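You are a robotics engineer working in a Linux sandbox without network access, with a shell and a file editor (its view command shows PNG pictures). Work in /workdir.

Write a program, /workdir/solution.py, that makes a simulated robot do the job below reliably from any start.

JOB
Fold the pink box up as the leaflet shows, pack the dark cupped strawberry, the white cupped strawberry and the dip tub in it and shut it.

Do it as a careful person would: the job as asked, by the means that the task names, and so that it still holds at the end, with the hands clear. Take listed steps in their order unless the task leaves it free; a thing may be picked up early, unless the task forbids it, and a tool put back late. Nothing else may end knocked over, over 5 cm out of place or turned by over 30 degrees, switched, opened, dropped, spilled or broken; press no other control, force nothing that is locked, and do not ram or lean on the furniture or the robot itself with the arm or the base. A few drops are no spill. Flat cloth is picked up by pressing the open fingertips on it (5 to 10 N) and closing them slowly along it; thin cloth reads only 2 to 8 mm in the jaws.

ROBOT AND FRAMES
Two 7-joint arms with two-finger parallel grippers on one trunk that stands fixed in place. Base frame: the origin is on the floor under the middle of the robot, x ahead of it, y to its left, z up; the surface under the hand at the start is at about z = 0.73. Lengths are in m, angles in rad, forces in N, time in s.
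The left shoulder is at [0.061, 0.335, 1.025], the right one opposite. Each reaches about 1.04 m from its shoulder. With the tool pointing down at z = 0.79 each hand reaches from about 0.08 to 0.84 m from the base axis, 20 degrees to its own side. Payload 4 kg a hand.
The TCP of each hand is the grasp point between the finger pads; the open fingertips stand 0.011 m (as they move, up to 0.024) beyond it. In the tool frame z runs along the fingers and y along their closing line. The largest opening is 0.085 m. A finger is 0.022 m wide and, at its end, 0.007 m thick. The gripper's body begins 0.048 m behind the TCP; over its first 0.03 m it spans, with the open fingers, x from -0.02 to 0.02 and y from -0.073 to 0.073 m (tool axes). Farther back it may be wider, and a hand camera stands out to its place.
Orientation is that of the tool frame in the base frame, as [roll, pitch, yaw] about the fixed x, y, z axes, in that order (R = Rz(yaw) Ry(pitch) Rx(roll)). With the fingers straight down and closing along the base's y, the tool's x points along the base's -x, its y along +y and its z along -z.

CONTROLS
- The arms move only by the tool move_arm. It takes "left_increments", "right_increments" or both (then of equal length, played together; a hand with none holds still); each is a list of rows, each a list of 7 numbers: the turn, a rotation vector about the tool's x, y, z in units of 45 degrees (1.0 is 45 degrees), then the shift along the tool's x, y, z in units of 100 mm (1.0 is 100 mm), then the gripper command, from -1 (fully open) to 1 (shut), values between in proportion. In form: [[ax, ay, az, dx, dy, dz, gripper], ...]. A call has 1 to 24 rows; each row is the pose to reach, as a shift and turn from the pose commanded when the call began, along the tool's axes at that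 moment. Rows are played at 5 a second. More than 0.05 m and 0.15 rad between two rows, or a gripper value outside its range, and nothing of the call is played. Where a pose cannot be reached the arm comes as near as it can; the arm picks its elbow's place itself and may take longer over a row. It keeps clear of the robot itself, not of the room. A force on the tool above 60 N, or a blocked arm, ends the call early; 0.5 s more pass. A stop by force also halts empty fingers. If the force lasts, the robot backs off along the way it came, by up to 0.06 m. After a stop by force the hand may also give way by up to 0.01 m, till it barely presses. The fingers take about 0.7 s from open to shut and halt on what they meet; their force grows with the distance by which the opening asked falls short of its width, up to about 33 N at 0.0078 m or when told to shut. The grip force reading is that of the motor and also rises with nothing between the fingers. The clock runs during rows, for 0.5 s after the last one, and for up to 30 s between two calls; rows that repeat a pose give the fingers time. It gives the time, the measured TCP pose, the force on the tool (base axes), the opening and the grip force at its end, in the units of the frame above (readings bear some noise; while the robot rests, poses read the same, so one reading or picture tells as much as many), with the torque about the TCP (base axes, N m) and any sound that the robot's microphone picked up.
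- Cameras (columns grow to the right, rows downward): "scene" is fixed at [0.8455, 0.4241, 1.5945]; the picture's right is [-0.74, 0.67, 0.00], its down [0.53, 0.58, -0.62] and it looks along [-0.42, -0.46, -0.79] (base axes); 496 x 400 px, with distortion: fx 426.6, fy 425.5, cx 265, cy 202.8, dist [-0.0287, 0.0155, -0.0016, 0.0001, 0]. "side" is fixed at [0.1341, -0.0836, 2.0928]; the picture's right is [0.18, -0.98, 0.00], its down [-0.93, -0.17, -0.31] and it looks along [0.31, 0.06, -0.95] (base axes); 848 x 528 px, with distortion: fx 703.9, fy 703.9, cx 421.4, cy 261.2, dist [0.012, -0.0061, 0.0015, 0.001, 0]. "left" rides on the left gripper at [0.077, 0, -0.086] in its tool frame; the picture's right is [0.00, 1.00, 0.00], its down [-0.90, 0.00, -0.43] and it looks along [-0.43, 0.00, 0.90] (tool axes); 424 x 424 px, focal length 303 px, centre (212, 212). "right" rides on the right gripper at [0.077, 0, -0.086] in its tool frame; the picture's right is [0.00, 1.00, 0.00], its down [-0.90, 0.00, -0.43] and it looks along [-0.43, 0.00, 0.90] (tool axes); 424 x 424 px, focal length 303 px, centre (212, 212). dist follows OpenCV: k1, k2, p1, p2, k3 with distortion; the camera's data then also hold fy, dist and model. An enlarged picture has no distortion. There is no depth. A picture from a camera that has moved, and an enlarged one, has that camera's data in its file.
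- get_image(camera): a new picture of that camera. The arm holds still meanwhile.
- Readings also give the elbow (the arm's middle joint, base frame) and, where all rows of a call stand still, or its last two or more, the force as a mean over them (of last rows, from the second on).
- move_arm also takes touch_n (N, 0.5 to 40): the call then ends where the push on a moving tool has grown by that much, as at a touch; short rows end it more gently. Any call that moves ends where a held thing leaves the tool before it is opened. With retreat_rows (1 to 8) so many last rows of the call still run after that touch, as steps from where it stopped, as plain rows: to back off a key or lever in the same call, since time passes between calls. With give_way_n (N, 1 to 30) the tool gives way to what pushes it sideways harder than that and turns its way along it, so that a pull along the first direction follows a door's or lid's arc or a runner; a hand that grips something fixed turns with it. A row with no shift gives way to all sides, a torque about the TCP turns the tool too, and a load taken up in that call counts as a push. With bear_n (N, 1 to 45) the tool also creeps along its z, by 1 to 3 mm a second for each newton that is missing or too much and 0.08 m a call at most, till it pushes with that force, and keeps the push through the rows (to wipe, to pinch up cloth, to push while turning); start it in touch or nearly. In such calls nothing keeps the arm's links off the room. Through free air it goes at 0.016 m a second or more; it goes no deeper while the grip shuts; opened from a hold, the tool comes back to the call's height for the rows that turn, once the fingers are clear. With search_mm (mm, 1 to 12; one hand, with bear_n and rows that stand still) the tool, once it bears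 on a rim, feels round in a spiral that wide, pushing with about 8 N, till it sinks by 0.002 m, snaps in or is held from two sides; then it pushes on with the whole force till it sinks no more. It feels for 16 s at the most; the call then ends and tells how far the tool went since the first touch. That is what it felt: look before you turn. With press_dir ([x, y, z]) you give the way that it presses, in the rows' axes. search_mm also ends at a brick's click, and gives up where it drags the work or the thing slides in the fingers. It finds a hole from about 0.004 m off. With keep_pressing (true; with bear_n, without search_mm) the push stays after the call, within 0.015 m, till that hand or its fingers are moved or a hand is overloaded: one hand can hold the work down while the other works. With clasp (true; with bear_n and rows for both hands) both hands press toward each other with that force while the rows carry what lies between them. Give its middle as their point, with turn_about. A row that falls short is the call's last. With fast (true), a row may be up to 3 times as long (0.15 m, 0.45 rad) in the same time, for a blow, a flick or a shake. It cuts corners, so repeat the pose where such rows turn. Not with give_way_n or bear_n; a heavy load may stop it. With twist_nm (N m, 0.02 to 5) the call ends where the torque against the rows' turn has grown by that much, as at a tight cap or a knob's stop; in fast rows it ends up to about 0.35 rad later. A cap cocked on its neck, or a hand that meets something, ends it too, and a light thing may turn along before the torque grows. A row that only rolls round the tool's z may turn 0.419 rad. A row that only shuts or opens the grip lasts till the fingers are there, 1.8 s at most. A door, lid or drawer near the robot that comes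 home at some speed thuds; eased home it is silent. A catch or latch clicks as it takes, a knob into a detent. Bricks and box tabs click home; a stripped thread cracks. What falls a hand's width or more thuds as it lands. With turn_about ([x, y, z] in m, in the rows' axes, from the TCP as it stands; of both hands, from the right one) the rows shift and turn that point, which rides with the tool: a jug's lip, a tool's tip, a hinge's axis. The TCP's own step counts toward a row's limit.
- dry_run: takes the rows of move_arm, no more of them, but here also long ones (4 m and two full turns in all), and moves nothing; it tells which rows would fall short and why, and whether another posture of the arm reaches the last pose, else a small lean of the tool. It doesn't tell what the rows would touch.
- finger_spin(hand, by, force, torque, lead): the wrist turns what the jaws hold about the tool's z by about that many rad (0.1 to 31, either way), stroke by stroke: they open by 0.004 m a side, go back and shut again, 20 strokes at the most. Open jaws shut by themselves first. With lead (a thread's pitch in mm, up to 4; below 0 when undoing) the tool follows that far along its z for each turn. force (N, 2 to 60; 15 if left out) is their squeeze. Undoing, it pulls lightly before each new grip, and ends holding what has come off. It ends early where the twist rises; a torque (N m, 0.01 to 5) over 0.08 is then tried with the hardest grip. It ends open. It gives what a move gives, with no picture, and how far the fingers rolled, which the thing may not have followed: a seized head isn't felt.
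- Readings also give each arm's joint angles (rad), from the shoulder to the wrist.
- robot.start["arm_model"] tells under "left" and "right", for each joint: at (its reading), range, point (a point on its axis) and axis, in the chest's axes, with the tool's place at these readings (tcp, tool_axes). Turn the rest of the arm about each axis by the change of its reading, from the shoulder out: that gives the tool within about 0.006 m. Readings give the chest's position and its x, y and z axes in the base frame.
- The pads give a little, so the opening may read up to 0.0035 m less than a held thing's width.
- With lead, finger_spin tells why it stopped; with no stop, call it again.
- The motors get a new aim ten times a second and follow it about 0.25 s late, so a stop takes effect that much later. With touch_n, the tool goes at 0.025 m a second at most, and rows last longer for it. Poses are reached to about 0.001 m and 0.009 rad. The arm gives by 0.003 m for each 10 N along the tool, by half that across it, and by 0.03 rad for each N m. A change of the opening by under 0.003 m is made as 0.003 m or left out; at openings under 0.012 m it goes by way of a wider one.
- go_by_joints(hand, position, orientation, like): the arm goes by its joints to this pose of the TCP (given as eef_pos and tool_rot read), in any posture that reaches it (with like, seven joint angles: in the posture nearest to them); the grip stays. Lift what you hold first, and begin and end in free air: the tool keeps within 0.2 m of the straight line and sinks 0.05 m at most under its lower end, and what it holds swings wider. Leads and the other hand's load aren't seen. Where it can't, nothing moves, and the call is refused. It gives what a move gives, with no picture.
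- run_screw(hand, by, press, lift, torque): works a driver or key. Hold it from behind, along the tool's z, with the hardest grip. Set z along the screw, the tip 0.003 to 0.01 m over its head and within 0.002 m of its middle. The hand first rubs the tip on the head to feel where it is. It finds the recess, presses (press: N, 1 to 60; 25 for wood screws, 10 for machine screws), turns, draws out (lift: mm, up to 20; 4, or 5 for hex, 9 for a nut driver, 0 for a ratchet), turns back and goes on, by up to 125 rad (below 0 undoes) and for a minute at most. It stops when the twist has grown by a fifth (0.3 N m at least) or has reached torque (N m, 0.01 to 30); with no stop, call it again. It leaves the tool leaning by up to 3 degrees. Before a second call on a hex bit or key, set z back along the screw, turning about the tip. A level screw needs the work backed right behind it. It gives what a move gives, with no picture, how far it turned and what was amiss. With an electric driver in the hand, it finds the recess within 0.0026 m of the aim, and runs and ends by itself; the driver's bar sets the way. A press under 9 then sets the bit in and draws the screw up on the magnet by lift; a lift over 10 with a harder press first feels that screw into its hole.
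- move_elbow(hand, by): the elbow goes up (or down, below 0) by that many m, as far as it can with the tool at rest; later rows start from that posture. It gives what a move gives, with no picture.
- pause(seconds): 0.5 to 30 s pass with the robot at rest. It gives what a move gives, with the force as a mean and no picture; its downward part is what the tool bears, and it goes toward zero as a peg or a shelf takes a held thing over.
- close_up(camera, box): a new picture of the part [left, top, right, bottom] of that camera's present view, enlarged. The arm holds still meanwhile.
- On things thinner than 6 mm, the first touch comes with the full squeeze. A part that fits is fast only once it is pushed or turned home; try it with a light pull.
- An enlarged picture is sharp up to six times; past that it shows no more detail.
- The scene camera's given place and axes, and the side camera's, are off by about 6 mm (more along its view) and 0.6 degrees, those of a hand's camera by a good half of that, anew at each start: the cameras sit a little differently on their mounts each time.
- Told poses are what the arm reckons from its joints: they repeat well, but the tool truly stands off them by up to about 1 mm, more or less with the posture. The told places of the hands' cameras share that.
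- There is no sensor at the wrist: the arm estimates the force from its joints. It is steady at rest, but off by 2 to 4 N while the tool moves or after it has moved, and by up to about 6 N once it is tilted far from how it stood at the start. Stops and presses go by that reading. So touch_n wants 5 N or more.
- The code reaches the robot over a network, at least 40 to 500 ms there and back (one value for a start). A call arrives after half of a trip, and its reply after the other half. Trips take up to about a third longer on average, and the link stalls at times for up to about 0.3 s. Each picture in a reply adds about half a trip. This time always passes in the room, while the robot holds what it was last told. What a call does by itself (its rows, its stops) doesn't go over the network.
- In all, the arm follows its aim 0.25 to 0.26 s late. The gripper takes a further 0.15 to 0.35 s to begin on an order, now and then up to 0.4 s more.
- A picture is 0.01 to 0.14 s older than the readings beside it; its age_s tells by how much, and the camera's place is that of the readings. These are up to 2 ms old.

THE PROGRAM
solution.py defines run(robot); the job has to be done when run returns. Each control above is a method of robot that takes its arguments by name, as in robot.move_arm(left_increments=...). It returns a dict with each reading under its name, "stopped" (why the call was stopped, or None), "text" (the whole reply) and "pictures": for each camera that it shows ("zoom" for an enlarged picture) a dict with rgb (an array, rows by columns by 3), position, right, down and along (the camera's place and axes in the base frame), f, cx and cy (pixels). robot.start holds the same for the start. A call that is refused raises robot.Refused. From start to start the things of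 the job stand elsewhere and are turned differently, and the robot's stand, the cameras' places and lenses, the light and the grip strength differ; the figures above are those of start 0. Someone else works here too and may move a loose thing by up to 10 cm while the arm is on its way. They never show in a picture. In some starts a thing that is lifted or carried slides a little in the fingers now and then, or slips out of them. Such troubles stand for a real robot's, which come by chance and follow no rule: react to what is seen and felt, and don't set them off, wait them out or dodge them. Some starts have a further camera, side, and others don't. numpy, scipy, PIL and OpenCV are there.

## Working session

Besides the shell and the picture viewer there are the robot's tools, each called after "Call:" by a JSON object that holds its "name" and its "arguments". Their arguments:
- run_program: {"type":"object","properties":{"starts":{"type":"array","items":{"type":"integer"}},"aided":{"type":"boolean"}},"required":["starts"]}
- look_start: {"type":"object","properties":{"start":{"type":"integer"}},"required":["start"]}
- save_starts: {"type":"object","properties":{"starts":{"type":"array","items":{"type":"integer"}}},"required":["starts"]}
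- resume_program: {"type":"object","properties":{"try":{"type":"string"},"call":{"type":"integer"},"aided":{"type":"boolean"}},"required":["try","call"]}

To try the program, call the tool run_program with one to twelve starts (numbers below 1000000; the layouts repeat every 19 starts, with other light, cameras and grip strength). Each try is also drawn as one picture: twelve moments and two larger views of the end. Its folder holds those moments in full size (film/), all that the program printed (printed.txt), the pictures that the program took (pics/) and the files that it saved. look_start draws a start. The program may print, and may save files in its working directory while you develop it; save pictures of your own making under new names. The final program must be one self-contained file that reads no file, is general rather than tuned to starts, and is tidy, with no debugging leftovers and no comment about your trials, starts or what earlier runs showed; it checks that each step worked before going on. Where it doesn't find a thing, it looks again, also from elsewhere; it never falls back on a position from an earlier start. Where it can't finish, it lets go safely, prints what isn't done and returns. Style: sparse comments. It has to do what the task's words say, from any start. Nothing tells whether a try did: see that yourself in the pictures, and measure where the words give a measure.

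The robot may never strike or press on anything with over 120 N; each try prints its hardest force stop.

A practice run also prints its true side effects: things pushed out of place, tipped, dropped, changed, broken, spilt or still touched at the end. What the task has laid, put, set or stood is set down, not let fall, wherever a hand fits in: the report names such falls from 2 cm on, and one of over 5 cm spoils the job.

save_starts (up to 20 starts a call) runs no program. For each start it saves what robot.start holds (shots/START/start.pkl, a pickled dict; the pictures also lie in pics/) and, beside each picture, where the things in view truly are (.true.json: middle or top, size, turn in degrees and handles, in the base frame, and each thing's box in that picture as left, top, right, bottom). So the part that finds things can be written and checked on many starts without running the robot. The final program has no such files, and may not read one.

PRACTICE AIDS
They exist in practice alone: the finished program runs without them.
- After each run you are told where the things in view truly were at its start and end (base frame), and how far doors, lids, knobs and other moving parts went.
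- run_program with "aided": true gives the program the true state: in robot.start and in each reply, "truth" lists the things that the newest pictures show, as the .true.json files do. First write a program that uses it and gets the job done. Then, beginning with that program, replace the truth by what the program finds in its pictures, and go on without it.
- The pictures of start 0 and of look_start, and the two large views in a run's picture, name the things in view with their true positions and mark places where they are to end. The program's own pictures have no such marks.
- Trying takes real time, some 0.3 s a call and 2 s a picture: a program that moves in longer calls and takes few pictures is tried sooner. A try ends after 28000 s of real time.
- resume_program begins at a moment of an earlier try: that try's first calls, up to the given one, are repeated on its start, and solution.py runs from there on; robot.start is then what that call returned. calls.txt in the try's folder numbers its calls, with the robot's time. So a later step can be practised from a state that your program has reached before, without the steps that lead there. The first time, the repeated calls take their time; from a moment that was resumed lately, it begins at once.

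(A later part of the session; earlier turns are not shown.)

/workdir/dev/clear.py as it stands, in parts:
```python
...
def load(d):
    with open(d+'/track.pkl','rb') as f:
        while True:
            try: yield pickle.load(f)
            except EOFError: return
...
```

Call:
{"name": "run_program", "arguments": {"starts": [542084,49317,100122,464710,448485,877017,621316,623984,75839,285013]}}

```text
start 542084: the program ran to its end; ended at 682 s after 301 calls; force stops 1, the hardest at 60 N; side effects: none; picture: runs/093_start542084/film.png
truly, at the start (base frame, m): pink box middle [0.418, -0.07, 0.731], turned -3.0 degrees; dark cupped strawberry middle [0.506, -0.324, 0.752], turned -170.0 degrees; pink box inside top [0.418, -0.068, 0.733], turned -3.0 degrees; white cupped strawberry middle [0.575, -0.311, 0.752], turned -170.0 degrees; dip tub middle [0.643, -0.298, 0.749], turned 100.0 degrees; order tray middle [0.575, -0.311, 0.735], turned 100.0 degrees; pink box right back ear middle [0.539, 0.025, 0.731], turned to 0.0 degrees (shut 90.0, open 0.0); pink box right side middle [0.534, -0.076, 0.731], turned to 0.0 degrees (shut 90.0, open 0.0); box leaflet middle [0.798, 0.013, 0.863], turned -94.0 degrees; pink box back wall middle [0.424, 0.031, 0.731], turned to -0.0 degrees (shut 90.0, open 0.0); pink box inner wall middle [0.411, -0.226, 0.731], turned to 0.0 degrees (shut 90.0, open 0.0); pink box right lid wing middle [0.534, 0.125, 0.731], turned to 0.0 degrees (shut 90.0, open 0.0); pink box right front ear middle [0.529, -0.178, 0.731], turned to -0.0 degrees (shut 90.0, open 0.0); pink box wall top middle [0.412, -0.199, 0.731], turned to -0.0 degrees (shut 90.0, open 0.0); pink box lid middle [0.428, 0.127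, 0.731], turned to 0.0 degrees (shut 90.0, open 0.0); pink box front wall middle [0.413, -0.171, 0.731], turned to -0.0 degrees (shut 90.0, open 0.0)
truly, at the end (base frame, m): pink box middle [0.441, -0.052, 0.731], turned -3.0 degrees; dark cupped strawberry middle [0.492, -0.039, 0.751], turned -94.0 degrees; pink box inside top [0.441, -0.05, 0.733], turned -3.0 degrees; white cupped strawberry middle [0.392, -0.032, 0.751], turned -95.0 degrees; dip tub middle [0.443, -0.064, 0.748], turned 148.0 degrees; order tray middle [0.575, -0.311, 0.735], turned 100.0 degrees; pink box wall top middle [0.437, -0.125, 0.78], turned to 93.6 degrees (shut 90.0, open 0.0); pink box right front ear middle [0.499, -0.129, 0.755], turned to 89.6 degrees (shut 90.0, open 0.0); pink box front wall middle [0.437, -0.129, 0.756], turned to 89.4 degrees (shut 90.0, open 0.0); pink box inner wall middle [0.437, -0.122, 0.756], turned to 85.6 degrees (shut 90.0, open 0.0); pink box lid flap middle [0.437, -0.118, 0.757], turned to 89.3 degrees (shut 90.0, open 0.0); pink box left front ear middle [0.375, -0.122, 0.756], turned to 89.6 degrees (shut 90.0, open 0.0); pink box lid middle [0.442, -0.047, 0.779], turned to 91.0 degrees (shut 90.0, open 0.0); pink box right lid wing middle [0.529, -0.055, 0.76], turned to 88.1 degrees (shut 90.0, open 0.0); pink box right side middle [0.532, -0.057, 0.756], turned to 91.2 degrees (shut 90.0, open 0.0); pink box left lid wing middle [0.354, -0.045, 0.76], turned to 88.0 degrees (shut 90.0, open 0.0)
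truly, parts that move: pink box right back ear turns from 90 (shut) to 0 (open) degrees: 0 at the start, -76.9 to 159 on the way, 90.1 at the end; pink box right side turns from 90 (shut) to 0 (open) degrees: 0 at the start, 0 to 160.4 on the way, 91.2 at the end; pink box back wall turns from 90 (shut) to 0 (open) degrees: -0 at the start, -0 to 90.5 on the way, 90.5 at the end; pink box inner wall turns from 90 (shut) to 0 (open) degrees: 0 at the start, -1.6 to 109.2 on the way, 85.6 at the end; pink box right lid wing turns from 90 (shut) to 0 (open) degrees: 0 at the start, 0 to 109.6 on the way, 88.1 at the end; pink box right front ear turns from 90 (shut) to 0 (open) degrees: -0 at the start, -77 to 158.4 on the way, 89.6 at the end; pink box wall top turns from 90 (shut) to 0 (open) degrees: -0 at the start, -0 to 97.7 on the way, 93.6 at the end; pink box lid turns from 90 (shut) to 0 (open) degrees: 0 at the start, -0.3 to 91 on the way, 91 at the end
Halted: stopped in row 7 (left hand): the force on the tool passed its limit at 60 N (the readings are from after the stop); the commanded pose is now the measured one

start 49317: the program ran to its end; ended at 704 s after 295 calls; force stops 0; side effects: none; picture: runs/093_start49317/film.png
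truly, at the start (base frame, m): pink box middle [0.54, 0.007, 0.731], turned 12.0 degrees; dark cupped strawberry middle [0.673, -0.204, 0.752], turned 103.0 degrees; pink box inside top [0.54, 0.009, 0.733], turned 12.0 degrees; white cupped strawberry middle [0.688, -0.272, 0.752], turned 103.0 degrees; dip tub middle [0.704, -0.34, 0.749], turned 13.0 degrees; pink box back wall middle [0.52, 0.106, 0.731], turned to -0.0 degrees (shut 90.0, open 0.0); pink box right back ear middle [0.634, 0.129, 0.731], turned to 0.0 degrees (shut 90.0, open 0.0); pink box right side middle [0.654, 0.03, 0.731], turned to 0.0 degrees (shut 90.0, open 0.0); pink box lid middle [0.501, 0.2, 0.731], turned to 0.0 degrees (shut 90.0, open 0.0); pink box left back ear middle [0.407, 0.083, 0.731], turned to 0.0 degrees (shut 90.0, open 0.0); pink box left side middle [0.427, -0.016, 0.731], turned to -0.0 degrees (shut 90.0, open 0.0); pink box left front ear middle [0.447, -0.117, 0.731], turned to -0.0 degrees (shut 90.0, open 0.0); pink box inner wall middle [0.572, -0.146, 0.731], turned to -0.0 degrees (shut 90.0, open 0.0); pink box right lid wing middle [0.604, 0.225, 0.731], turned to 0.0 degrees (shut 90.0, open 0.0); pink box front wall middle [0.561, -0.092, 0.731], turned to -0.0 degrees (shut 90.0, open 0.0); pink box wall top middle [0.566, -0.119, 0.731], turned to -0.0 degrees (shut 90.0, open 0.0)
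truly, at the end (base frame, m): pink box middle [0.537, 0.076, 0.731], turned 5.0 degrees; dark cupped strawberry middle [0.586, 0.095, 0.751], turned 92.0 degrees; pink box inside top [0.537, 0.078, 0.733], turned 5.0 degrees; white cupped strawberry middle [0.486, 0.086, 0.751], turned 92.0 degrees; dip tub middle [0.537, 0.065, 0.748], turned 73.0 degrees; order tray middle [0.689, -0.272, 0.735], turned 13.0 degrees; pink box left back ear middle [0.467, 0.143, 0.756], turned to 91.4 degrees (shut 90.0, open 0.0); pink box back wall middle [0.53, 0.152, 0.756], turned to 90.5 degrees (shut 90.0, open 0.0); pink box right back ear middle [0.594, 0.155, 0.756], turned to 90.1 degrees (shut 90.0, open 0.0); pink box lid middle [0.537, 0.081, 0.779], turned to 90.5 degrees (shut 90.0, open 0.0); pink box left lid wing middle [0.45, 0.07, 0.761], turned to 88.0 degrees (shut 90.0, open 0.0); pink box left side middle [0.447, 0.068, 0.756], turned to 90.9 degrees (shut 90.0, open 0.0)
truly, parts that move: pink box back wall turns from 90 (shut) to 0 (open) degrees: -0 at the start, -0 to 90.5 on the way, 90.5 at the end; pink box right back ear turns from 90 (shut) to 0 (open) degrees: 0 at the start, -75.5 to 156.8 on the way, 90.1 at the end; pink box right side turns from 90 (shut) to 0 (open) degrees: 0 at the start, 0 to 159.9 on the way, 90.1 at the end; pink box lid turns from 90 (shut) to 0 (open) degrees: 0 at the start, -0.5 to 90.5 on the way, 90.5 at the end; pink box left back ear turns from 90 (shut) to 0 (open) degrees: 0 at the start, -76.6 to 159.9 on the way, 91.4 at the end; pink box left side turns from 90 (shut) to 0 (open) degrees: -0 at the start, -0 to 160.5 on the way, 90.9 at the end; pink box left front ear turns from 90 (shut) to 0 (open)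 degrees: -0 at the start, -76.7 to 158.5 on the way, 89.6 at the end; pink box inner wall turns from 90 (shut) to 0 (open) degrees: -0 at the start, -1.5 to 108.6 on the way, 92.4 at the end

start 100122: the program ran to its end; ended at 658 s after 290 calls; force stops 0; side effects: none; picture: runs/093_start100122/film.png
truly, at the start (base frame, m): pink box middle [0.512, 0.109, 0.731], turned -2.0 degrees; dark cupped strawberry middle [0.663, -0.223, 0.752], turned -4.0 degrees; pink box inside top [0.513, 0.111, 0.733], turned -2.0 degrees; white cupped strawberry middle [0.593, -0.218, 0.752], turned -4.0 degrees; dip tub middle [0.523, -0.213, 0.749], turned -94.0 degrees; order tray middle [0.593, -0.218, 0.735], turned -94.0 degrees; pink box back wall middle [0.516, 0.21, 0.731], turned to -0.0 degrees (shut 90.0, open 0.0); pink box right side middle [0.629, 0.105, 0.731], turned to 0.0 degrees (shut 90.0, open 0.0); pink box front wall middle [0.509, 0.008, 0.731], turned to -0.0 degrees (shut 90.0, open 0.0); pink box right back ear middle [0.632, 0.206, 0.731], turned to 0.0 degrees (shut 90.0, open 0.0); pink box left side middle [0.396, 0.113, 0.731], turned to 0.0 degrees (shut 90.0, open 0.0); pink box wall top middle [0.508, -0.02, 0.731], turned to -0.0 degrees (shut 90.0, open 0.0); box leaflet middle [0.787, 0.107, 0.863], turned -95.0 degrees; pink box right front ear middle [0.625, 0.003, 0.731], turned to -0.0 degrees (shut 90.0, open 0.0); pink box left back ear middle [0.4, 0.214, 0.731], turned to 0.0 degrees (shut 90.0, open 0.0); pink box inner wall middle [0.507, -0.047, 0.731], turned to 0.0 degrees (shut 90.0, open 0.0)
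truly, at the end (base frame, m): pink box middle [0.514, 0.102, 0.731], turned -4.0 degrees; dark cupped strawberry middle [0.565, 0.113, 0.751], turned 85.0 degrees; pink box inside top [0.514, 0.104, 0.733], turned -4.0 degrees; white cupped strawberry middle [0.466, 0.12, 0.751], turned 85.0 degrees; dip tub middle [0.514, 0.088, 0.748], turned -59.0 degrees; order tray middle [0.593, -0.218, 0.735], turned -94.0 degrees; pink box left back ear middle [0.456, 0.179, 0.755], turned to 90.1 degrees (shut 90.0, open 0.0); pink box back wall middle [0.519, 0.178, 0.756], turned to 90.5 degrees (shut 90.0, open 0.0); pink box right back ear middle [0.583, 0.169, 0.756], turned to 92.9 degrees (shut 90.0, open 0.0); pink box left lid wing middle [0.427, 0.11, 0.76], turned to 88.1 degrees (shut 90.0, open 0.0); pink box lid middle [0.514, 0.106, 0.779], turned to 90.7 degrees (shut 90.0, open 0.0); pink box left side middle [0.423, 0.108, 0.756], turned to 91.3 degrees (shut 90.0, open 0.0)
truly, parts that move: pink box back wall turns from 90 (shut) to 0 (open) degrees: -0 at the start, -0 to 90.5 on the way, 90.5 at the end; pink box right side turns from 90 (shut) to 0 (open) degrees: 0 at the start, 0 to 160.1 on the way, 89.9 at the end; pink box front wall turns from 90 (shut) to 0 (open) degrees: -0 at the start, -0 to 90.6 on the way, 89.4 at the end; pink box right back ear turns from 90 (shut) to 0 (open) degrees: 0 at the start, -76 to 161.5 on the way, 92.9 at the end; pink box left side turns from 90 (shut) to 0 (open) degrees: 0 at the start, 0 to 160.3 on the way, 91.3 at the end; pink box wall top turns from 90 (shut) to 0 (open) degrees: -0 at the start, -0.7 to 98.2 on the way, 86.8 at the end; pink box right front ear turns from 90 (shut) to 0 (open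) degrees: -0 at the start, -76 to 159.1 on the way, 89.6 at the end; pink box left back ear turns from 90 (shut) to 0 (open) degrees: 0 at the start, -76.2 to 155.9 on the way, 90.1 at the end

start 464710: the program ran to its end; ended at 748 s after 318 calls; force stops 0; side effects: none; picture: runs/093_start464710/film.png
truly, at the start (base frame, m): pink box middle [0.468, 0.02, 0.731], turned -1.0 degrees; dark cupped strawberry middle [0.559, -0.219, 0.752], turned 45.0 degrees; pink box inside top [0.468, 0.022, 0.733], turned -1.0 degrees; white cupped strawberry middle [0.51, -0.269, 0.752], turned 45.0 degrees; dip tub middle [0.461, -0.319, 0.749], turned -45.0 degrees; order tray middle [0.51, -0.269, 0.735], turned -45.0 degrees; pink box left side middle [0.352, 0.021, 0.731], turned to -0.0 degrees (shut 90.0, open 0.0); pink box inner wall middle [0.466, -0.136, 0.731], turned to 0.0 degrees (shut 90.0, open 0.0); pink box left back ear middle [0.353, 0.122, 0.731], turned to 0.0 degrees (shut 90.0, open 0.0); pink box left front ear middle [0.351, -0.081, 0.731], turned to -0.0 degrees (shut 90.0, open 0.0); pink box back wall middle [0.469, 0.122, 0.731], turned to -0.0 degrees (shut 90.0, open 0.0); pink box wall top middle [0.467, -0.109, 0.731], turned to -0.0 degrees (shut 90.0, open 0.0); pink box front wall middle [0.467, -0.081, 0.731], turned to -0.0 degrees (shut 90.0, open 0.0); pink box left lid wing middle [0.364, 0.222, 0.731], turned to 0.0 degrees (shut 90.0, open 0.0); pink box lid middle [0.47, 0.218, 0.731], turned to 0.0 degrees (shut 90.0, open 0.0); pink box right side middle [0.584, 0.019, 0.731], turned to 0.0 degrees (shut 90.0, open 0.0)
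truly, at the end (base frame, m): pink box middle [0.489, 0.027, 0.731], turned -3.0 degrees; dark cupped strawberry middle [0.54, 0.042, 0.751], turned 88.0 degrees; pink box inside top [0.489, 0.029, 0.733], turned -3.0 degrees; white cupped strawberry middle [0.44, 0.046, 0.751], turned 86.0 degrees; dip tub middle [0.49, 0.017, 0.748], turned -36.0 degrees; order tray middle [0.51, -0.269, 0.735], turned -45.0 degrees; pink box wall top middle [0.485, -0.046, 0.78], turned to 93.8 degrees (shut 90.0, open 0.0); pink box left back ear middle [0.429, 0.103, 0.755], turned to 91.5 degrees (shut 90.0, open 0.0); pink box front wall middle [0.485, -0.049, 0.756], turned to 89.4 degrees (shut 90.0, open 0.0); pink box back wall middle [0.493, 0.104, 0.756], turned to 90.5 degrees (shut 90.0, open 0.0); pink box inner wall middle [0.486, -0.042, 0.756], turned to 85.4 degrees (shut 90.0, open 0.0); pink box lid flap middle [0.486, -0.039, 0.758], turned to 89.7 degrees (shut 90.0, open 0.0); pink box right front ear middle [0.548, -0.049, 0.756], turned to 89.6 degrees (shut 90.0, open 0.0); pink box left front ear middle [0.424, -0.043, 0.755], turned to 89.6 degrees (shut 90.0, open 0.0); pink box right back ear middle [0.556, 0.097, 0.756], turned to 90.1 degrees (shut 90.0, open 0.0)
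truly, parts that move: pink box left side turns from 90 (shut) to 0 (open) degrees: -0 at the start, -0 to 160.8 on the way, 91.1 at the end; pink box inner wall turns from 90 (shut) to 0 (open) degrees: 0 at the start, -1.6 to 101 on the way, 85.4 at the end; pink box left back ear turns from 90 (shut) to 0 (open) degrees: 0 at the start, -77.7 to 159.7 on the way, 91.5 at the end; pink box left front ear turns from 90 (shut) to 0 (open) degrees: -0 at the start, -77.7 to 159.8 on the way, 89.6 at the end; pink box back wall turns from 90 (shut) to 0 (open) degrees: -0 at the start, -0 to 90.5 on the way, 90.5 at the end; pink box wall top turns from 90 (shut) to 0 (open) degrees: -0 at the start, -0 to 97.5 on the way, 93.8 at the end; pink box front wall turns from 90 (shut) to 0 (open) degrees: -0 at the start, -0 to 90.5 on the way, 89.4 at the end; pink box left lid wing turns from 90 (shut) to 0 (open) degrees: 0 at the start, -0.1 to 113.6 on the way, 88.1 at the end

start 448485: the program ran to its end; ended at 733 s after 338 calls; force stops 0; side effects: none; picture: runs/093_start448485/film.png
truly, at the start (base frame, m): pink box middle [0.466, 0.034, 0.731], turned 22.0 degrees; dark cupped strawberry middle [0.637, -0.237, 0.752], turned 1.0 degrees; pink box inside top [0.465, 0.036, 0.733], turned 22.0 degrees; white cupped strawberry middle [0.567, -0.238, 0.752], turned 1.0 degrees; dip tub middle [0.497, -0.24, 0.749], turned -89.0 degrees; order tray middle [0.567, -0.239, 0.735], turned -89.0 degrees; pink box back wall middle [0.429, 0.128, 0.731], turned to -0.0 degrees (shut 90.0, open 0.0); pink box inner wall middle [0.524, -0.112, 0.731], turned to -0.0 degrees (shut 90.0, open 0.0); pink box left front ear middle [0.396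, -0.104, 0.731], turned to -0.0 degrees (shut 90.0, open 0.0); pink box right back ear middle [0.537, 0.17, 0.731], turned to 0.0 degrees (shut 90.0, open 0.0); pink box wall top middle [0.514, -0.086, 0.731], turned to -0.0 degrees (shut 90.0, open 0.0); pink box right side middle [0.574, 0.077, 0.731], turned to 0.0 degrees (shut 90.0, open 0.0); pink box left back ear middle [0.321, 0.085, 0.731], turned to 0.0 degrees (shut 90.0, open 0.0); pink box left side middle [0.358, -0.009, 0.731], turned to 0.0 degrees (shut 90.0, open 0.0); pink box lid middle [0.394, 0.217, 0.731], turned to -0.0 degrees (shut 90.0, open 0.0); pink box front wall middle [0.503, -0.06, 0.731], turned to -0.0 degrees (shut 90.0, open 0.0)
truly, at the end (base frame, m): pink box middle [0.492, 0.019, 0.731], turned 7.0 degrees; dark cupped strawberry middle [0.542, 0.039, 0.751], turned 96.0 degrees; pink box inside top [0.492, 0.02, 0.733], turned 7.0 degrees; white cupped strawberry middle [0.439, 0.026, 0.751], turned 96.0 degrees; dip tub middle [0.494, 0.008, 0.748], turned -39.0 degrees; order tray middle [0.567, -0.239, 0.735], turned -89.0 degrees; pink box wall top middle [0.501, -0.054, 0.781], turned to 90.2 degrees (shut 90.0, open 0.0); pink box left front ear middle [0.44, -0.062, 0.755], turned to 89.6 degrees (shut 90.0, open 0.0); pink box front wall middle [0.502, -0.058, 0.756], turned to 89.4 degrees (shut 90.0, open 0.0); pink box inner wall middle [0.501, -0.051, 0.756], turned to 89.0 degrees (shut 90.0, open 0.0); pink box lid flap middle [0.501, -0.047, 0.757], turned to 89.6 degrees (shut 90.0, open 0.0); pink box back wall middle [0.483, 0.094, 0.756], turned to 90.5 degrees (shut 90.0, open 0.0); pink box left back ear middle [0.42, 0.083, 0.755], turned to 91.2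 degrees (shut 90.0, open 0.0); pink box right front ear middle [0.563, -0.046, 0.756], turned to 89.6 degrees (shut 90.0, open 0.0); pink box right back ear middle [0.546, 0.099, 0.756], turned to 90.1 degrees (shut 90.0, open 0.0)
truly, parts that move: pink box back wall turns from 90 (shut) to 0 (open) degrees: -0 at the start, -0 to 90.5 on the way, 90.5 at the end; pink box inner wall turns from 90 (shut) to 0 (open) degrees: -0 at the start, -1.1 to 102.4 on the way, 89 at the end; pink box left front ear turns from 90 (shut) to 0 (open) degrees: -0 at the start, -75.7 to 159.3 on the way, 89.6 at the end; pink box right back ear turns from 90 (shut) to 0 (open) degrees: 0 at the start, -77 to 158.7 on the way, 90.1 at the end; pink box wall top turns from 90 (shut) to 0 (open) degrees: -0 at the start, -1.5 to 98.2 on the way, 90.2 at the end; pink box right side turns from 90 (shut) to 0 (open) degrees: 0 at the start, 0 to 160.4 on the way, 90.9 at the end; pink box left back ear turns from 90 (shut) to 0 (open) degrees: 0 at the start, -75.7 to 160.1 on the way, 91.2 at the end; pink box left side turns from 90 (shut) to 0 (open) degrees: 0 at the start, 0 to 160 on the way, 91.1 at the end

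start 877017: the program ran to its end; ended at 638 s after 297 calls; force stops 0; side effects: dip tub was let fall 5 cm into its place; picture: runs/093_start877017/film.png
truly, at the start (base frame, m): pink box middle [0.476, 0.107, 0.731], turned 4.0 degrees; dark cupped strawberry middle [0.436, -0.187, 0.752], turned 83.0 degrees; pink box inside top [0.475, 0.109, 0.733], turned 4.0 degrees; white cupped strawberry middle [0.428, -0.256, 0.752], turned 83.0 degrees; dip tub middle [0.42, -0.326, 0.749], turned -7.0 degrees; order tray middle [0.428, -0.256, 0.735], turned -7.0 degrees; pink box front wall middle [0.483, 0.006, 0.731], turned to -0.0 degrees (shut 90.0, open 0.0); pink box left side middle [0.36, 0.098, 0.731], turned to -0.0 degrees (shut 90.0, open 0.0); pink box inner wall middle [0.487, -0.049, 0.731], turned to 0.0 degrees (shut 90.0, open 0.0); pink box wall top middle [0.485, -0.022, 0.731], turned to -0.0 degrees (shut 90.0, open 0.0); pink box back wall middle [0.468, 0.208, 0.731], turned to -0.0 degrees (shut 90.0, open 0.0); pink box left front ear middle [0.368, -0.004, 0.731], turned to -0.0 degrees (shut 90.0, open 0.0); pink box right side middle [0.591, 0.116, 0.731], turned to 0.0 degrees (shut 90.0, open 0.0); pink box left back ear middle [0.352, 0.199, 0.731], turned to 0.0 degrees (shut 90.0, open 0.0); pink box right front ear middle [0.599, 0.014, 0.731], turned to -0.0 degrees (shut 90.0, open 0.0); pink box right back ear middle [0.584, 0.216, 0.731], turned to 0.0 degrees (shut 90.0, open 0.0)
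truly, at the end (base frame, m): pink box middle [0.471, 0.499, 0.731], turned 4.0 degrees; dark cupped strawberry middle [0.52, 0.508, 0.751], turned 94.0 degrees; pink box inside top [0.47, 0.5, 0.733], turned 4.0 degrees; white cupped strawberry middle [0.42, 0.501, 0.751], turned 91.0 degrees; dip tub middle [0.484, 0.392, 0.745], turned 19.0 degrees; pink box wall top middle [0.476, 0.425, 0.781], turned to 88.2 degrees (shut 90.0, open 0.0); pink box left front ear middle [0.414, 0.421, 0.755], turned to 89.6 degrees (shut 90.0, open 0.0); pink box inner wall middle [0.475, 0.429, 0.757], turned to 90.9 degrees (shut 90.0, open 0.0); pink box front wall middle [0.476, 0.422, 0.756], turned to 89.4 degrees (shut 90.0, open 0.0); pink box left side middle [0.38, 0.492, 0.756], turned to 91.4 degrees (shut 90.0, open 0.0); pink box lid flap middle [0.458, 0.681, 0.894], turned to 80.5 degrees (shut 90.0, open 0.0); pink box right front ear middle [0.537, 0.43, 0.755], turned to 89.6 degrees (shut 90.0, open 0.0); pink box left lid wing middle [0.361, 0.637, 0.832], turned to 47.0 degrees (shut 90.0, open 0.0); order tray middle [0.428, -0.256, 0.735], turned -7.0 degrees; pink box left back ear middle [0.402, 0.567, 0.755], turned to 90.9 degrees (shut 90.0, open 0.0); pink box lid middle [0.46, 0.654, 0.822], turned to 14.2 degrees (shut 90.0, open 0.0)
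truly, parts that move: pink box front wall turns from 90 (shut) to 0 (open) degrees: -0 at the start, -0 to 90.6 on the way, 89.4 at the end; pink box left side turns from 90 (shut) to 0 (open) degrees: -0 at the start, -0 to 160.1 on the way, 91.4 at the end; pink box inner wall turns from 90 (shut) to 0 (open) degrees: 0 at the start, -0.7 to 108.8 on the way, 90.9 at the end; pink box wall top turns from 90 (shut) to 0 (open) degrees: -0 at the start, -0.3 to 91.9 on the way, 88.2 at the end; pink box back wall turns from 90 (shut) to 0 (open) degrees: -0 at the start, -0 to 90.5 on the way, 40.3 at the end; pink box left front ear turns from 90 (shut) to 0 (open) degrees: -0 at the start, -75.5 to 159 on the way, 89.6 at the end; pink box right side turns from 90 (shut) to 0 (open) degrees: 0 at the start, 0 to 159.9 on the way, 91.4 at the end; pink box left back ear turns from 90 (shut) to 0 (open) degrees: 0 at the start, -75.5 to 159.9 on the way, 90.9 at the end
Stopped: the box does not stay put. Not done: pack the box, shut the box.

start 621316: the program ran to its end; ended at 658 s after 290 calls; force stops 0; side effects: none; picture: runs/093_start621316/film.png
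truly, at the start (base frame, m): pink box middle [0.509, 0.064, 0.731], turned -12.0 degrees; dark cupped strawberry middle [0.442, -0.238, 0.752], turned 108.0 degrees; pink box inside top [0.509, 0.066, 0.733], turned -12.0 degrees; white cupped strawberry middle [0.464, -0.304, 0.752], turned 108.0 degrees; dip tub middle [0.487, -0.371, 0.749], turned 18.0 degrees; order tray middle [0.465, -0.304, 0.735], turned 18.0 degrees; pink box left front ear middle [0.374, -0.012, 0.731], turned to -0.0 degrees (shut 90.0, open 0.0); pink box left side middle [0.395, 0.088, 0.731], turned to 0.0 degrees (shut 90.0, open 0.0); pink box front wall middle [0.488, -0.035, 0.731], turned to -0.0 degrees (shut 90.0, open 0.0); pink box wall top middle [0.482, -0.062, 0.731], turned to -0.0 degrees (shut 90.0, open 0.0); pink box inner wall middle [0.476, -0.089, 0.731], turned to -0.0 degrees (shut 90.0, open 0.0); pink box left back ear middle [0.417, 0.187, 0.731], turned to 0.0 degrees (shut 90.0, open 0.0); pink box back wall middle [0.53, 0.163, 0.731], turned to -0.0 degrees (shut 90.0, open 0.0); pink box right front ear middle [0.601, -0.061, 0.731], turned to -0.0 degrees (shut 90.0, open 0.0); pink box right side middle [0.622, 0.039, 0.731], turned to 0.0 degrees (shut 90.0, open 0.0); pink box left lid wing middle [0.448, 0.282, 0.731], turned to 0.0 degrees (shut 90.0, open 0.0)
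truly, at the end (base frame, m): pink box middle [0.505, 0.05, 0.731], turned -13.0 degrees; dark cupped strawberry middle [0.558, 0.052, 0.751], turned 76.0 degrees; pink box inside top [0.506, 0.052, 0.733], turned -13.0 degrees; white cupped strawberry middle [0.461, 0.076, 0.751], turned 75.0 degrees; dip tub middle [0.503, 0.039, 0.748], turned 66.0 degrees; order tray middle [0.465, -0.304, 0.735], turned 18.0 degrees; pink box left back ear middle [0.46, 0.136, 0.755], turned to 90.1 degrees (shut 90.0, open 0.0); pink box back wall middle [0.523, 0.125, 0.756], turned to 90.5 degrees (shut 90.0, open 0.0); pink box wall top middle [0.489, -0.021, 0.781], turned to 88.2 degrees (shut 90.0, open 0.0); pink box left lid wing middle [0.421, 0.072, 0.761], turned to 88.1 degrees (shut 90.0, open 0.0); pink box right front ear middle [0.549, -0.035, 0.756], turned to 89.6 degrees (shut 90.0, open 0.0); pink box front wall middle [0.488, -0.024, 0.756], turned to 89.4 degrees (shut 90.0, open 0.0); pink box left side middle [0.417, 0.071, 0.756], turned to 91.2 degrees (shut 90.0, open 0.0); pink box right back ear middle [0.584, 0.107, 0.756], turned to 90.8 degrees (shut 90.0, open 0.0); pink box inner wall middle [0.49, -0.018, 0.757], turned to 90.9 degrees (shut 90.0, open 0.0)
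truly, parts that move: pink box left front ear turns from 90 (shut) to 0 (open) degrees: -0 at the start, -77.6 to 159.5 on the way, 89.6 at the end; pink box left side turns from 90 (shut) to 0 (open) degrees: 0 at the start, 0 to 160.7 on the way, 91.2 at the end; pink box front wall turns from 90 (shut) to 0 (open) degrees: -0 at the start, -0 to 90.6 on the way, 89.4 at the end; pink box wall top turns from 90 (shut) to 0 (open) degrees: -0 at the start, -0 to 98.3 on the way, 88.2 at the end; pink box inner wall turns from 90 (shut) to 0 (open) degrees: -0 at the start, -1.6 to 103.9 on the way, 90.9 at the end; pink box left back ear turns from 90 (shut) to 0 (open) degrees: 0 at the start, -77.5 to 157.7 on the way, 90.1 at the end; pink box back wall turns from 90 (shut) to 0 (open) degrees: -0 at the start, -0 to 90.5 on the way, 90.5 at the end; pink box right front ear turns from 90 (shut) to 0 (open) degrees: -0 at the start, -76.5 to 158.4 on the way, 89.6 at the end

start 623984: the program ran to its end; ended at 700 s after 294 calls; force stops 0; side effects: none; picture: runs/093_start623984/film.png
truly, at the start (base frame, m): pink box middle [0.458, 0.055, 0.731], turned -12.0 degrees; dark cupped strawberry middle [0.362, -0.172, 0.752], turned 173.0 degrees; pink box inside top [0.458, 0.057, 0.733], turned -12.0 degrees; white cupped strawberry middle [0.431, -0.18, 0.752], turned 173.0 degrees; dip tub middle [0.501, -0.189, 0.749], turned 83.0 degrees; pink box right back ear middle [0.593, 0.129, 0.731], turned to 0.0 degrees (shut 90.0, open 0.0); pink box right side middle [0.571, 0.03, 0.731], turned to 0.0 degrees (shut 90.0, open 0.0); pink box back wall middle [0.48, 0.154, 0.731], turned to -0.0 degrees (shut 90.0, open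 0.0); box leaflet middle [0.779, 0.095, 0.863], turned -96.0 degrees; pink box right lid wing middle [0.604, 0.228, 0.731], turned to 0.0 degrees (shut 90.0, open 0.0); pink box right front ear middle [0.55, -0.07, 0.731], turned to -0.0 degrees (shut 90.0, open 0.0); pink box lid middle [0.5, 0.248, 0.731], turned to 0.0 degrees (shut 90.0, open 0.0); pink box front wall middle [0.436, -0.044, 0.731], turned to -0.0 degrees (shut 90.0, open 0.0); pink box left back ear middle [0.366, 0.178, 0.731], turned to 0.0 degrees (shut 90.0, open 0.0); pink box left side middle [0.344, 0.08, 0.731], turned to 0.0 degrees (shut 90.0, open 0.0); pink box wall top middle [0.431, -0.071, 0.731], turned to -0.0 degrees (shut 90.0, open 0.0)
truly, at the end (base frame, m): pink box middle [0.467, 0.069, 0.731], turned -12.0 degrees; dark cupped strawberry middle [0.52, 0.072, 0.751], turned -102.0 degrees; pink box inside top [0.467, 0.071, 0.733], turned -12.0 degrees; white cupped strawberry middle [0.42, 0.094, 0.751], turned -105.0 degrees; dip tub middle [0.465, 0.056, 0.748], turned 108.0 degrees; order tray middle [0.431, -0.18, 0.735], turned 83.0 degrees; pink box left back ear middle [0.42, 0.153, 0.755], turned to 91.1 degrees (shut 90.0, open 0.0); pink box back wall middle [0.483, 0.144, 0.756], turned to 90.5 degrees (shut 90.0, open 0.0); pink box right back ear middle [0.544, 0.128, 0.756], turned to 90.5 degrees (shut 90.0, open 0.0); pink box left lid wing middle [0.382, 0.089, 0.759], turned to 88.0 degrees (shut 90.0, open 0.0); pink box lid middle [0.468, 0.074, 0.778], turned to 91.4 degrees (shut 90.0, open 0.0); pink box left side middle [0.378, 0.088, 0.756], turned to 91.1 degrees (shut 90.0, open 0.0); pink box wall top middle [0.452, -0.003, 0.78], turned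 to 90.9 degrees (shut 90.0, open 0.0)
truly, parts that move: pink box right back ear turns from 90 (shut) to 0 (open) degrees: 0 at the start, -75.7 to 157.8 on the way, 90.5 at the end; pink box right side turns from 90 (shut) to 0 (open) degrees: 0 at the start, 0 to 160 on the way, 90.9 at the end; pink box back wall turns from 90 (shut) to 0 (open) degrees: -0 at the start, -0 to 90.5 on the way, 90.5 at the end; pink box right lid wing turns from 90 (shut) to 0 (open) degrees: 0 at the start, 0 to 102.4 on the way, 88 at the end; pink box right front ear turns from 90 (shut) to 0 (open) degrees: -0 at the start, -75.8 to 160.2 on the way, 89.6 at the end; pink box lid turns from 90 (shut) to 0 (open) degrees: 0 at the start, -0.4 to 91.4 on the way, 91.4 at the end; pink box front wall turns from 90 (shut) to 0 (open) degrees: -0 at the start, -0 to 90.6 on the way, 89.4 at the end; pink box left back ear turns from 90 (shut) to 0 (open) degrees: 0 at the start, -75.8 to 158.8 on the way, 91.1 at the end

start 75839: the program ran to its end; ended at 717 s after 303 calls; force stops 0; side effects: none; picture: runs/093_start75839/film.png
truly, at the start (base frame, m): pink box middle [0.41, 0.06, 0.731], turned 5.0 degrees; dark cupped strawberry middle [0.526, -0.262, 0.752], turned -9.0 degrees; pink box inside top [0.41, 0.062, 0.733], turned 5.0 degrees; white cupped strawberry middle [0.457, -0.251, 0.752], turned -9.0 degrees; dip tub middle [0.388, -0.241, 0.749], turned -99.0 degrees; order tray middle [0.457, -0.252, 0.735], turned -99.0 degrees; pink box left side middle [0.295, 0.049, 0.731], turned to 0.0 degrees (shut 90.0, open 0.0); pink box front wall middle [0.42, -0.041, 0.731], turned to -0.0 degrees (shut 90.0, open 0.0); pink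 box left front ear middle [0.304, -0.053, 0.731], turned to -0.0 degrees (shut 90.0, open 0.0); pink box wall top middle [0.422, -0.068, 0.731], turned to -0.0 degrees (shut 90.0, open 0.0); pink box back wall middle [0.401, 0.161, 0.731], turned to -0.0 degrees (shut 90.0, open 0.0); pink box left back ear middle [0.285, 0.15, 0.731], turned to 0.0 degrees (shut 90.0, open 0.0); pink box inner wall middle [0.425, -0.096, 0.731], turned to -0.0 degrees (shut 90.0, open 0.0); pink box right side middle [0.526, 0.071, 0.731], turned to 0.0 degrees (shut 90.0, open 0.0); pink box right front ear middle [0.535, -0.031, 0.731], turned to -0.0 degrees (shut 90.0, open 0.0); pink box right back ear middle [0.516, 0.171, 0.731], turned to 0.0 degrees (shut 90.0, open 0.0)
truly, at the end (base frame, m): pink box middle [0.426, 0.047, 0.731], turned -5.0 degrees; dark cupped strawberry middle [0.479, 0.058, 0.751], turned 83.0 degrees; pink box inside top [0.426, 0.049, 0.733], turned -5.0 degrees; white cupped strawberry middle [0.38, 0.067, 0.751], turned 83.0 degrees; dip tub middle [0.426, 0.036, 0.748], turned -64.0 degrees; order tray middle [0.457, -0.252, 0.735], turned -99.0 degrees; pink box back wall middle [0.432, 0.123, 0.756], turned to 90.5 degrees (shut 90.0, open 0.0); pink box left back ear middle [0.369, 0.124, 0.755], turned to 92.0 degrees (shut 90.0, open 0.0); pink box right back ear middle [0.495, 0.114, 0.755], turned to 90.5 degrees (shut 90.0, open 0.0); pink box wall top middle [0.42, -0.026, 0.78], turned to 93.5 degrees (shut 90.0, open 0.0); pink box right front ear middle [0.481, -0.031, 0.755], turned to 89.6 degrees (shut 90.0, open 0.0); pink box front wall middle [0.419, -0.03, 0.756], turned to 89.4 degrees (shut 90.0, open 0.0); pink box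 lid middle [0.426, 0.051, 0.779], turned to 90.5 degrees (shut 90.0, open 0.0); pink box inner wall middle [0.42, -0.022, 0.756], turned to 85.7 degrees (shut 90.0, open 0.0); pink box lid flap middle [0.42, -0.019, 0.758], turned to 89.9 degrees (shut 90.0, open 0.0)
truly, parts that move: pink box left side turns from 90 (shut) to 0 (open) degrees: 0 at the start, 0 to 160.4 on the way, 91.1 at the end; pink box front wall turns from 90 (shut) to 0 (open) degrees: -0 at the start, -0 to 90.5 on the way, 89.4 at the end; pink box left front ear turns from 90 (shut) to 0 (open) degrees: -0 at the start, -77.1 to 160.7 on the way, 89.6 at the end; pink box wall top turns from 90 (shut) to 0 (open) degrees: -0 at the start, -0 to 97.9 on the way, 93.5 at the end; pink box back wall turns from 90 (shut) to 0 (open) degrees: -0 at the start, -0 to 90.6 on the way, 90.5 at the end; pink box left back ear turns from 90 (shut) to 0 (open) degrees: 0 at the start, -77.1 to 159.5 on the way, 92 at the end; pink box inner wall turns from 90 (shut) to 0 (open) degrees: -0 at the start, -1.6 to 109.1 on the way, 85.7 at the end; pink box right side turns from 90 (shut) to 0 (open) degrees: 0 at the start, 0 to 160.4 on the way, 91.1 at the end

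start 285013: the program ran to its end; ended at 639 s after 296 calls; force stops 0; side effects: none; picture: runs/093_start285013/film.png
truly, at the start (base frame, m): pink box middle [0.445, -0.084, 0.731], turned -12.0 degrees; dark cupped strawberry middle [0.453, -0.358, 0.752], turned -9.0 degrees; pink box inside top [0.445, -0.082, 0.733], turned -12.0 degrees; white cupped strawberry middle [0.384, -0.346, 0.752], turned -9.0 degrees; dip tub middle [0.315, -0.335, 0.749], turned -99.0 degrees; pink box left side middle [0.332, -0.059, 0.731], turned to 0.0 degrees (shut 90.0, open 0.0); pink box left back ear middle [0.353, 0.04, 0.731], turned to 0.0 degrees (shut 90.0, open 0.0); pink box back wall middle [0.467, 0.015, 0.731], turned to -0.0 degrees (shut 90.0, open 0.0); pink box left lid wing middle [0.385, 0.135, 0.731], turned to 0.0 degrees (shut 90.0, open 0.0); pink box left front ear middle [0.31, -0.159, 0.731], turned to -0.0 degrees (shut 90.0, open 0.0); pink box lid middle [0.487, 0.109, 0.731], turned to 0.0 degrees (shut 90.0, open 0.0); pink box front wall middle [0.423, -0.183, 0.731], turned to -0.0 degrees (shut 90.0, open 0.0); pink box wall top middle [0.417, -0.21, 0.731], turned to -0.0 degrees (shut 90.0, open 0.0); pink box right back ear middle [0.58, -0.01, 0.731], turned to 0.0 degrees (shut 90.0, open 0.0); pink box right side middle [0.559, -0.108, 0.731], turned to 0.0 degrees (shut 90.0, open 0.0); pink box inner wall middle [0.412, -0.237, 0.731], turned to 0.0 degrees (shut 90.0, open 0.0)
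truly, at the end (base frame, m): pink box middle [0.422, -0.08, 0.731], turned -7.0 degrees; dark cupped strawberry middle [0.473, -0.072, 0.751], turned 81.0 degrees; pink box inside top [0.422, -0.078, 0.733], turned -7.0 degrees; white cupped strawberry middle [0.372, -0.059, 0.751], turned 78.0 degrees; dip tub middle [0.42, -0.091, 0.748], turned -50.0 degrees; order tray middle [0.384, -0.347, 0.735], turned -99.0 degrees; pink box wall top middle [0.413, -0.153, 0.78], turned to 92.1 degrees (shut 90.0, open 0.0); pink box right front ear middle [0.474, -0.16, 0.756], turned to 89.6 degrees (shut 90.0, open 0.0); pink box front wall middle [0.412, -0.156, 0.756], turned to 89.4 degrees (shut 90.0, open 0.0); pink box inner wall middle [0.413, -0.149, 0.756], turned to 87.1 degrees (shut 90.0, open 0.0); pink box lid flap middle [0.414, -0.146, 0.757], turned to 89.3 degrees (shut 90.0, open 0.0); pink box left front ear middle [0.351, -0.145, 0.755], turned to 89.6 degrees (shut 90.0, open 0.0); pink box lid middle [0.423, -0.075, 0.779], turned to 91.0 degrees (shut 90.0, open 0.0); pink box right lid wing middle [0.509, -0.089, 0.76], turned to 88.0 degrees (shut 90.0, open 0.0); pink box right side middle [0.513, -0.091, 0.756], turned to 90.7 degrees (shut 90.0, open 0.0); pink box left lid wing middle [0.335, -0.067, 0.76], turned to 88.1 degrees (shut 90.0, open 0.0)
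truly, parts that move: pink box left side turns from 90 (shut) to 0 (open) degrees: 0 at the start, 0 to 160.8 on the way, 91.1 at the end; pink box left back ear turns from 90 (shut) to 0 (open) degrees: 0 at the start, -77.5 to 159.4 on the way, 90.6 at the end; pink box back wall turns from 90 (shut) to 0 (open) degrees: -0 at the start, -0 to 90.5 on the way, 90.5 at the end; pink box left lid wing turns from 90 (shut) to 0 (open) degrees: 0 at the start, 0 to 111.8 on the way, 88.1 at the end; pink box left front ear turns from 90 (shut) to 0 (open) degrees: -0 at the start, -77.6 to 158.3 on the way, 89.6 at the end; pink box lid turns from 90 (shut) to 0 (open) degrees: 0 at the start, -0.4 to 91 on the way, 91 at the end; pink box front wall turns from 90 (shut) to 0 (open) degrees: -0 at the start, -0 to 90.5 on the way, 89.4 at the end; pink box wall top turns from 90 (shut) to 0 (open) degrees: -0 at the start, -0 to 98.1 on the way, 92.1 at the end
```

View /workdir/runs/093_start877017/film.png

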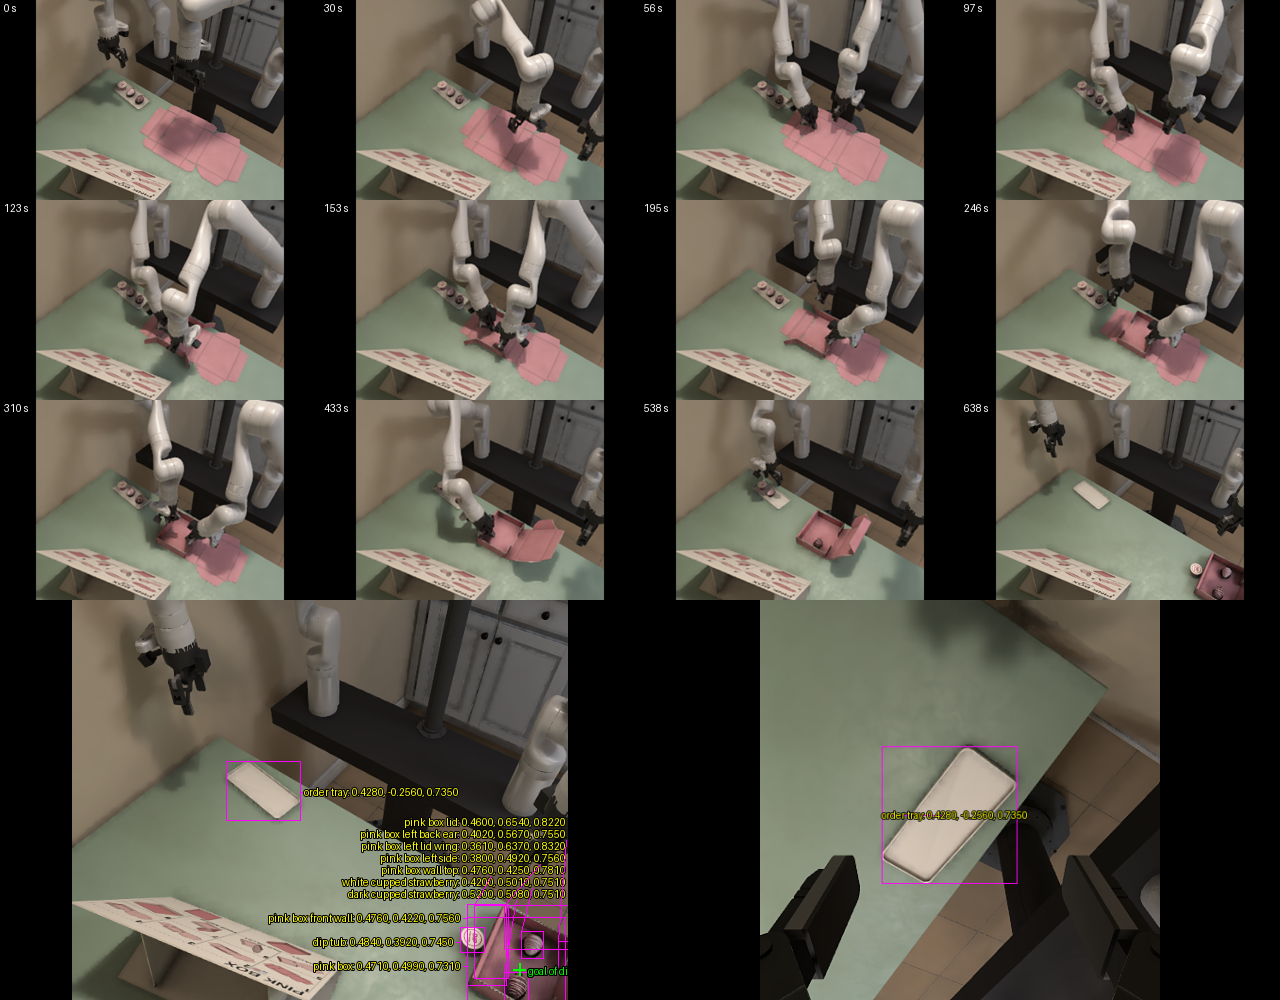

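```bash
cd /workdir; tail -42 runs/093_start877017/calls.txt | tr '\n' ';'; echo; ls runs/093_start877017/pics | tail -24 | tr '\n' ' '; cat runs/093_start542084/printed.txt; grep -n -i "stop" runs/093_start542084/calls.txt | head
```

```text
256 578.9 s move_arm;257 581.0 s move_arm;258 584.3 s move_arm;259 585.6 s move_arm;260 586.9 s move_arm;261 587.0 s get_image;262 589.2 s move_arm;263 589.4 s get_image;264 591.7 s move_arm;265 593.1 s move_arm;266 594.3 s move_arm;267 596.0 s move_elbow;268 596.1 s get_image;269 599.0 s move_arm;270 599.1 s get_image;271 600.8 s move_arm;272 601.0 s get_image;273 604.1 s move_arm;274 606.2 s move_arm;275 607.6 s move_arm;276 607.8 s get_image;277 609.9 s move_arm;278 610.0 s get_image;279 611.6 s move_arm;280 611.8 s get_image;281 614.1 s move_arm;282 615.6 s move_arm;283 617.0 s move_arm;284 617.2 s get_image;285 619.3 s move_arm;286 619.5 s get_image;287 621.2 s move_arm;288 621.3 s get_image;289 622.9 s move_arm;290 624.2 s move_arm;291 625.8 s move_arm;292 626.7 s move_arm;293 627.9 s move_arm;294 628.8 s move_arm;295 630.2 s move_arm;296 633.1 s move_arm;297 637.9 s move_arm;
299_right.json 299_right.png 306_left.json 306_left.png 308_left.json 308_left.png 313_left.json 313_left.png 316_left.json 316_left.png 318_left.json 318_left.png 322_left.json 322_left.png 324_left.json 324_left.png 326_left.json 326_left.png 330_left.json 330_left.png 332_left.json 332_left.png 334_left.json 334_left.png Halted: stopped in row 7 (left hand): the force on the tool passed its limit at 60 N (the readings are from after the stop); the commanded pose is now the measured one
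```

```bash
cd /workdir && python3 - <<'EOF'
from PIL import Image, ImageDraw
import glob,json
fs=sorted(glob.glob('runs/093_start877017/pics/*.png'))[-15:]
W=Image.new('RGB',(424*5,424*3))
for i,f in enumerate(fs):
    im=Image.open(f).convert('RGB'); j=json.load(open(f[:-3]+'json')); ImageDraw.Draw(im).text((5,5),f.split('/')[-1]+' '+str([round(x,3) for x in j['position']]),fill='yellow'); W.paste(im,(424*(i%5),424*(i//5)))
W.save('view/c.png')
EOF
```

```text
(no output)
```

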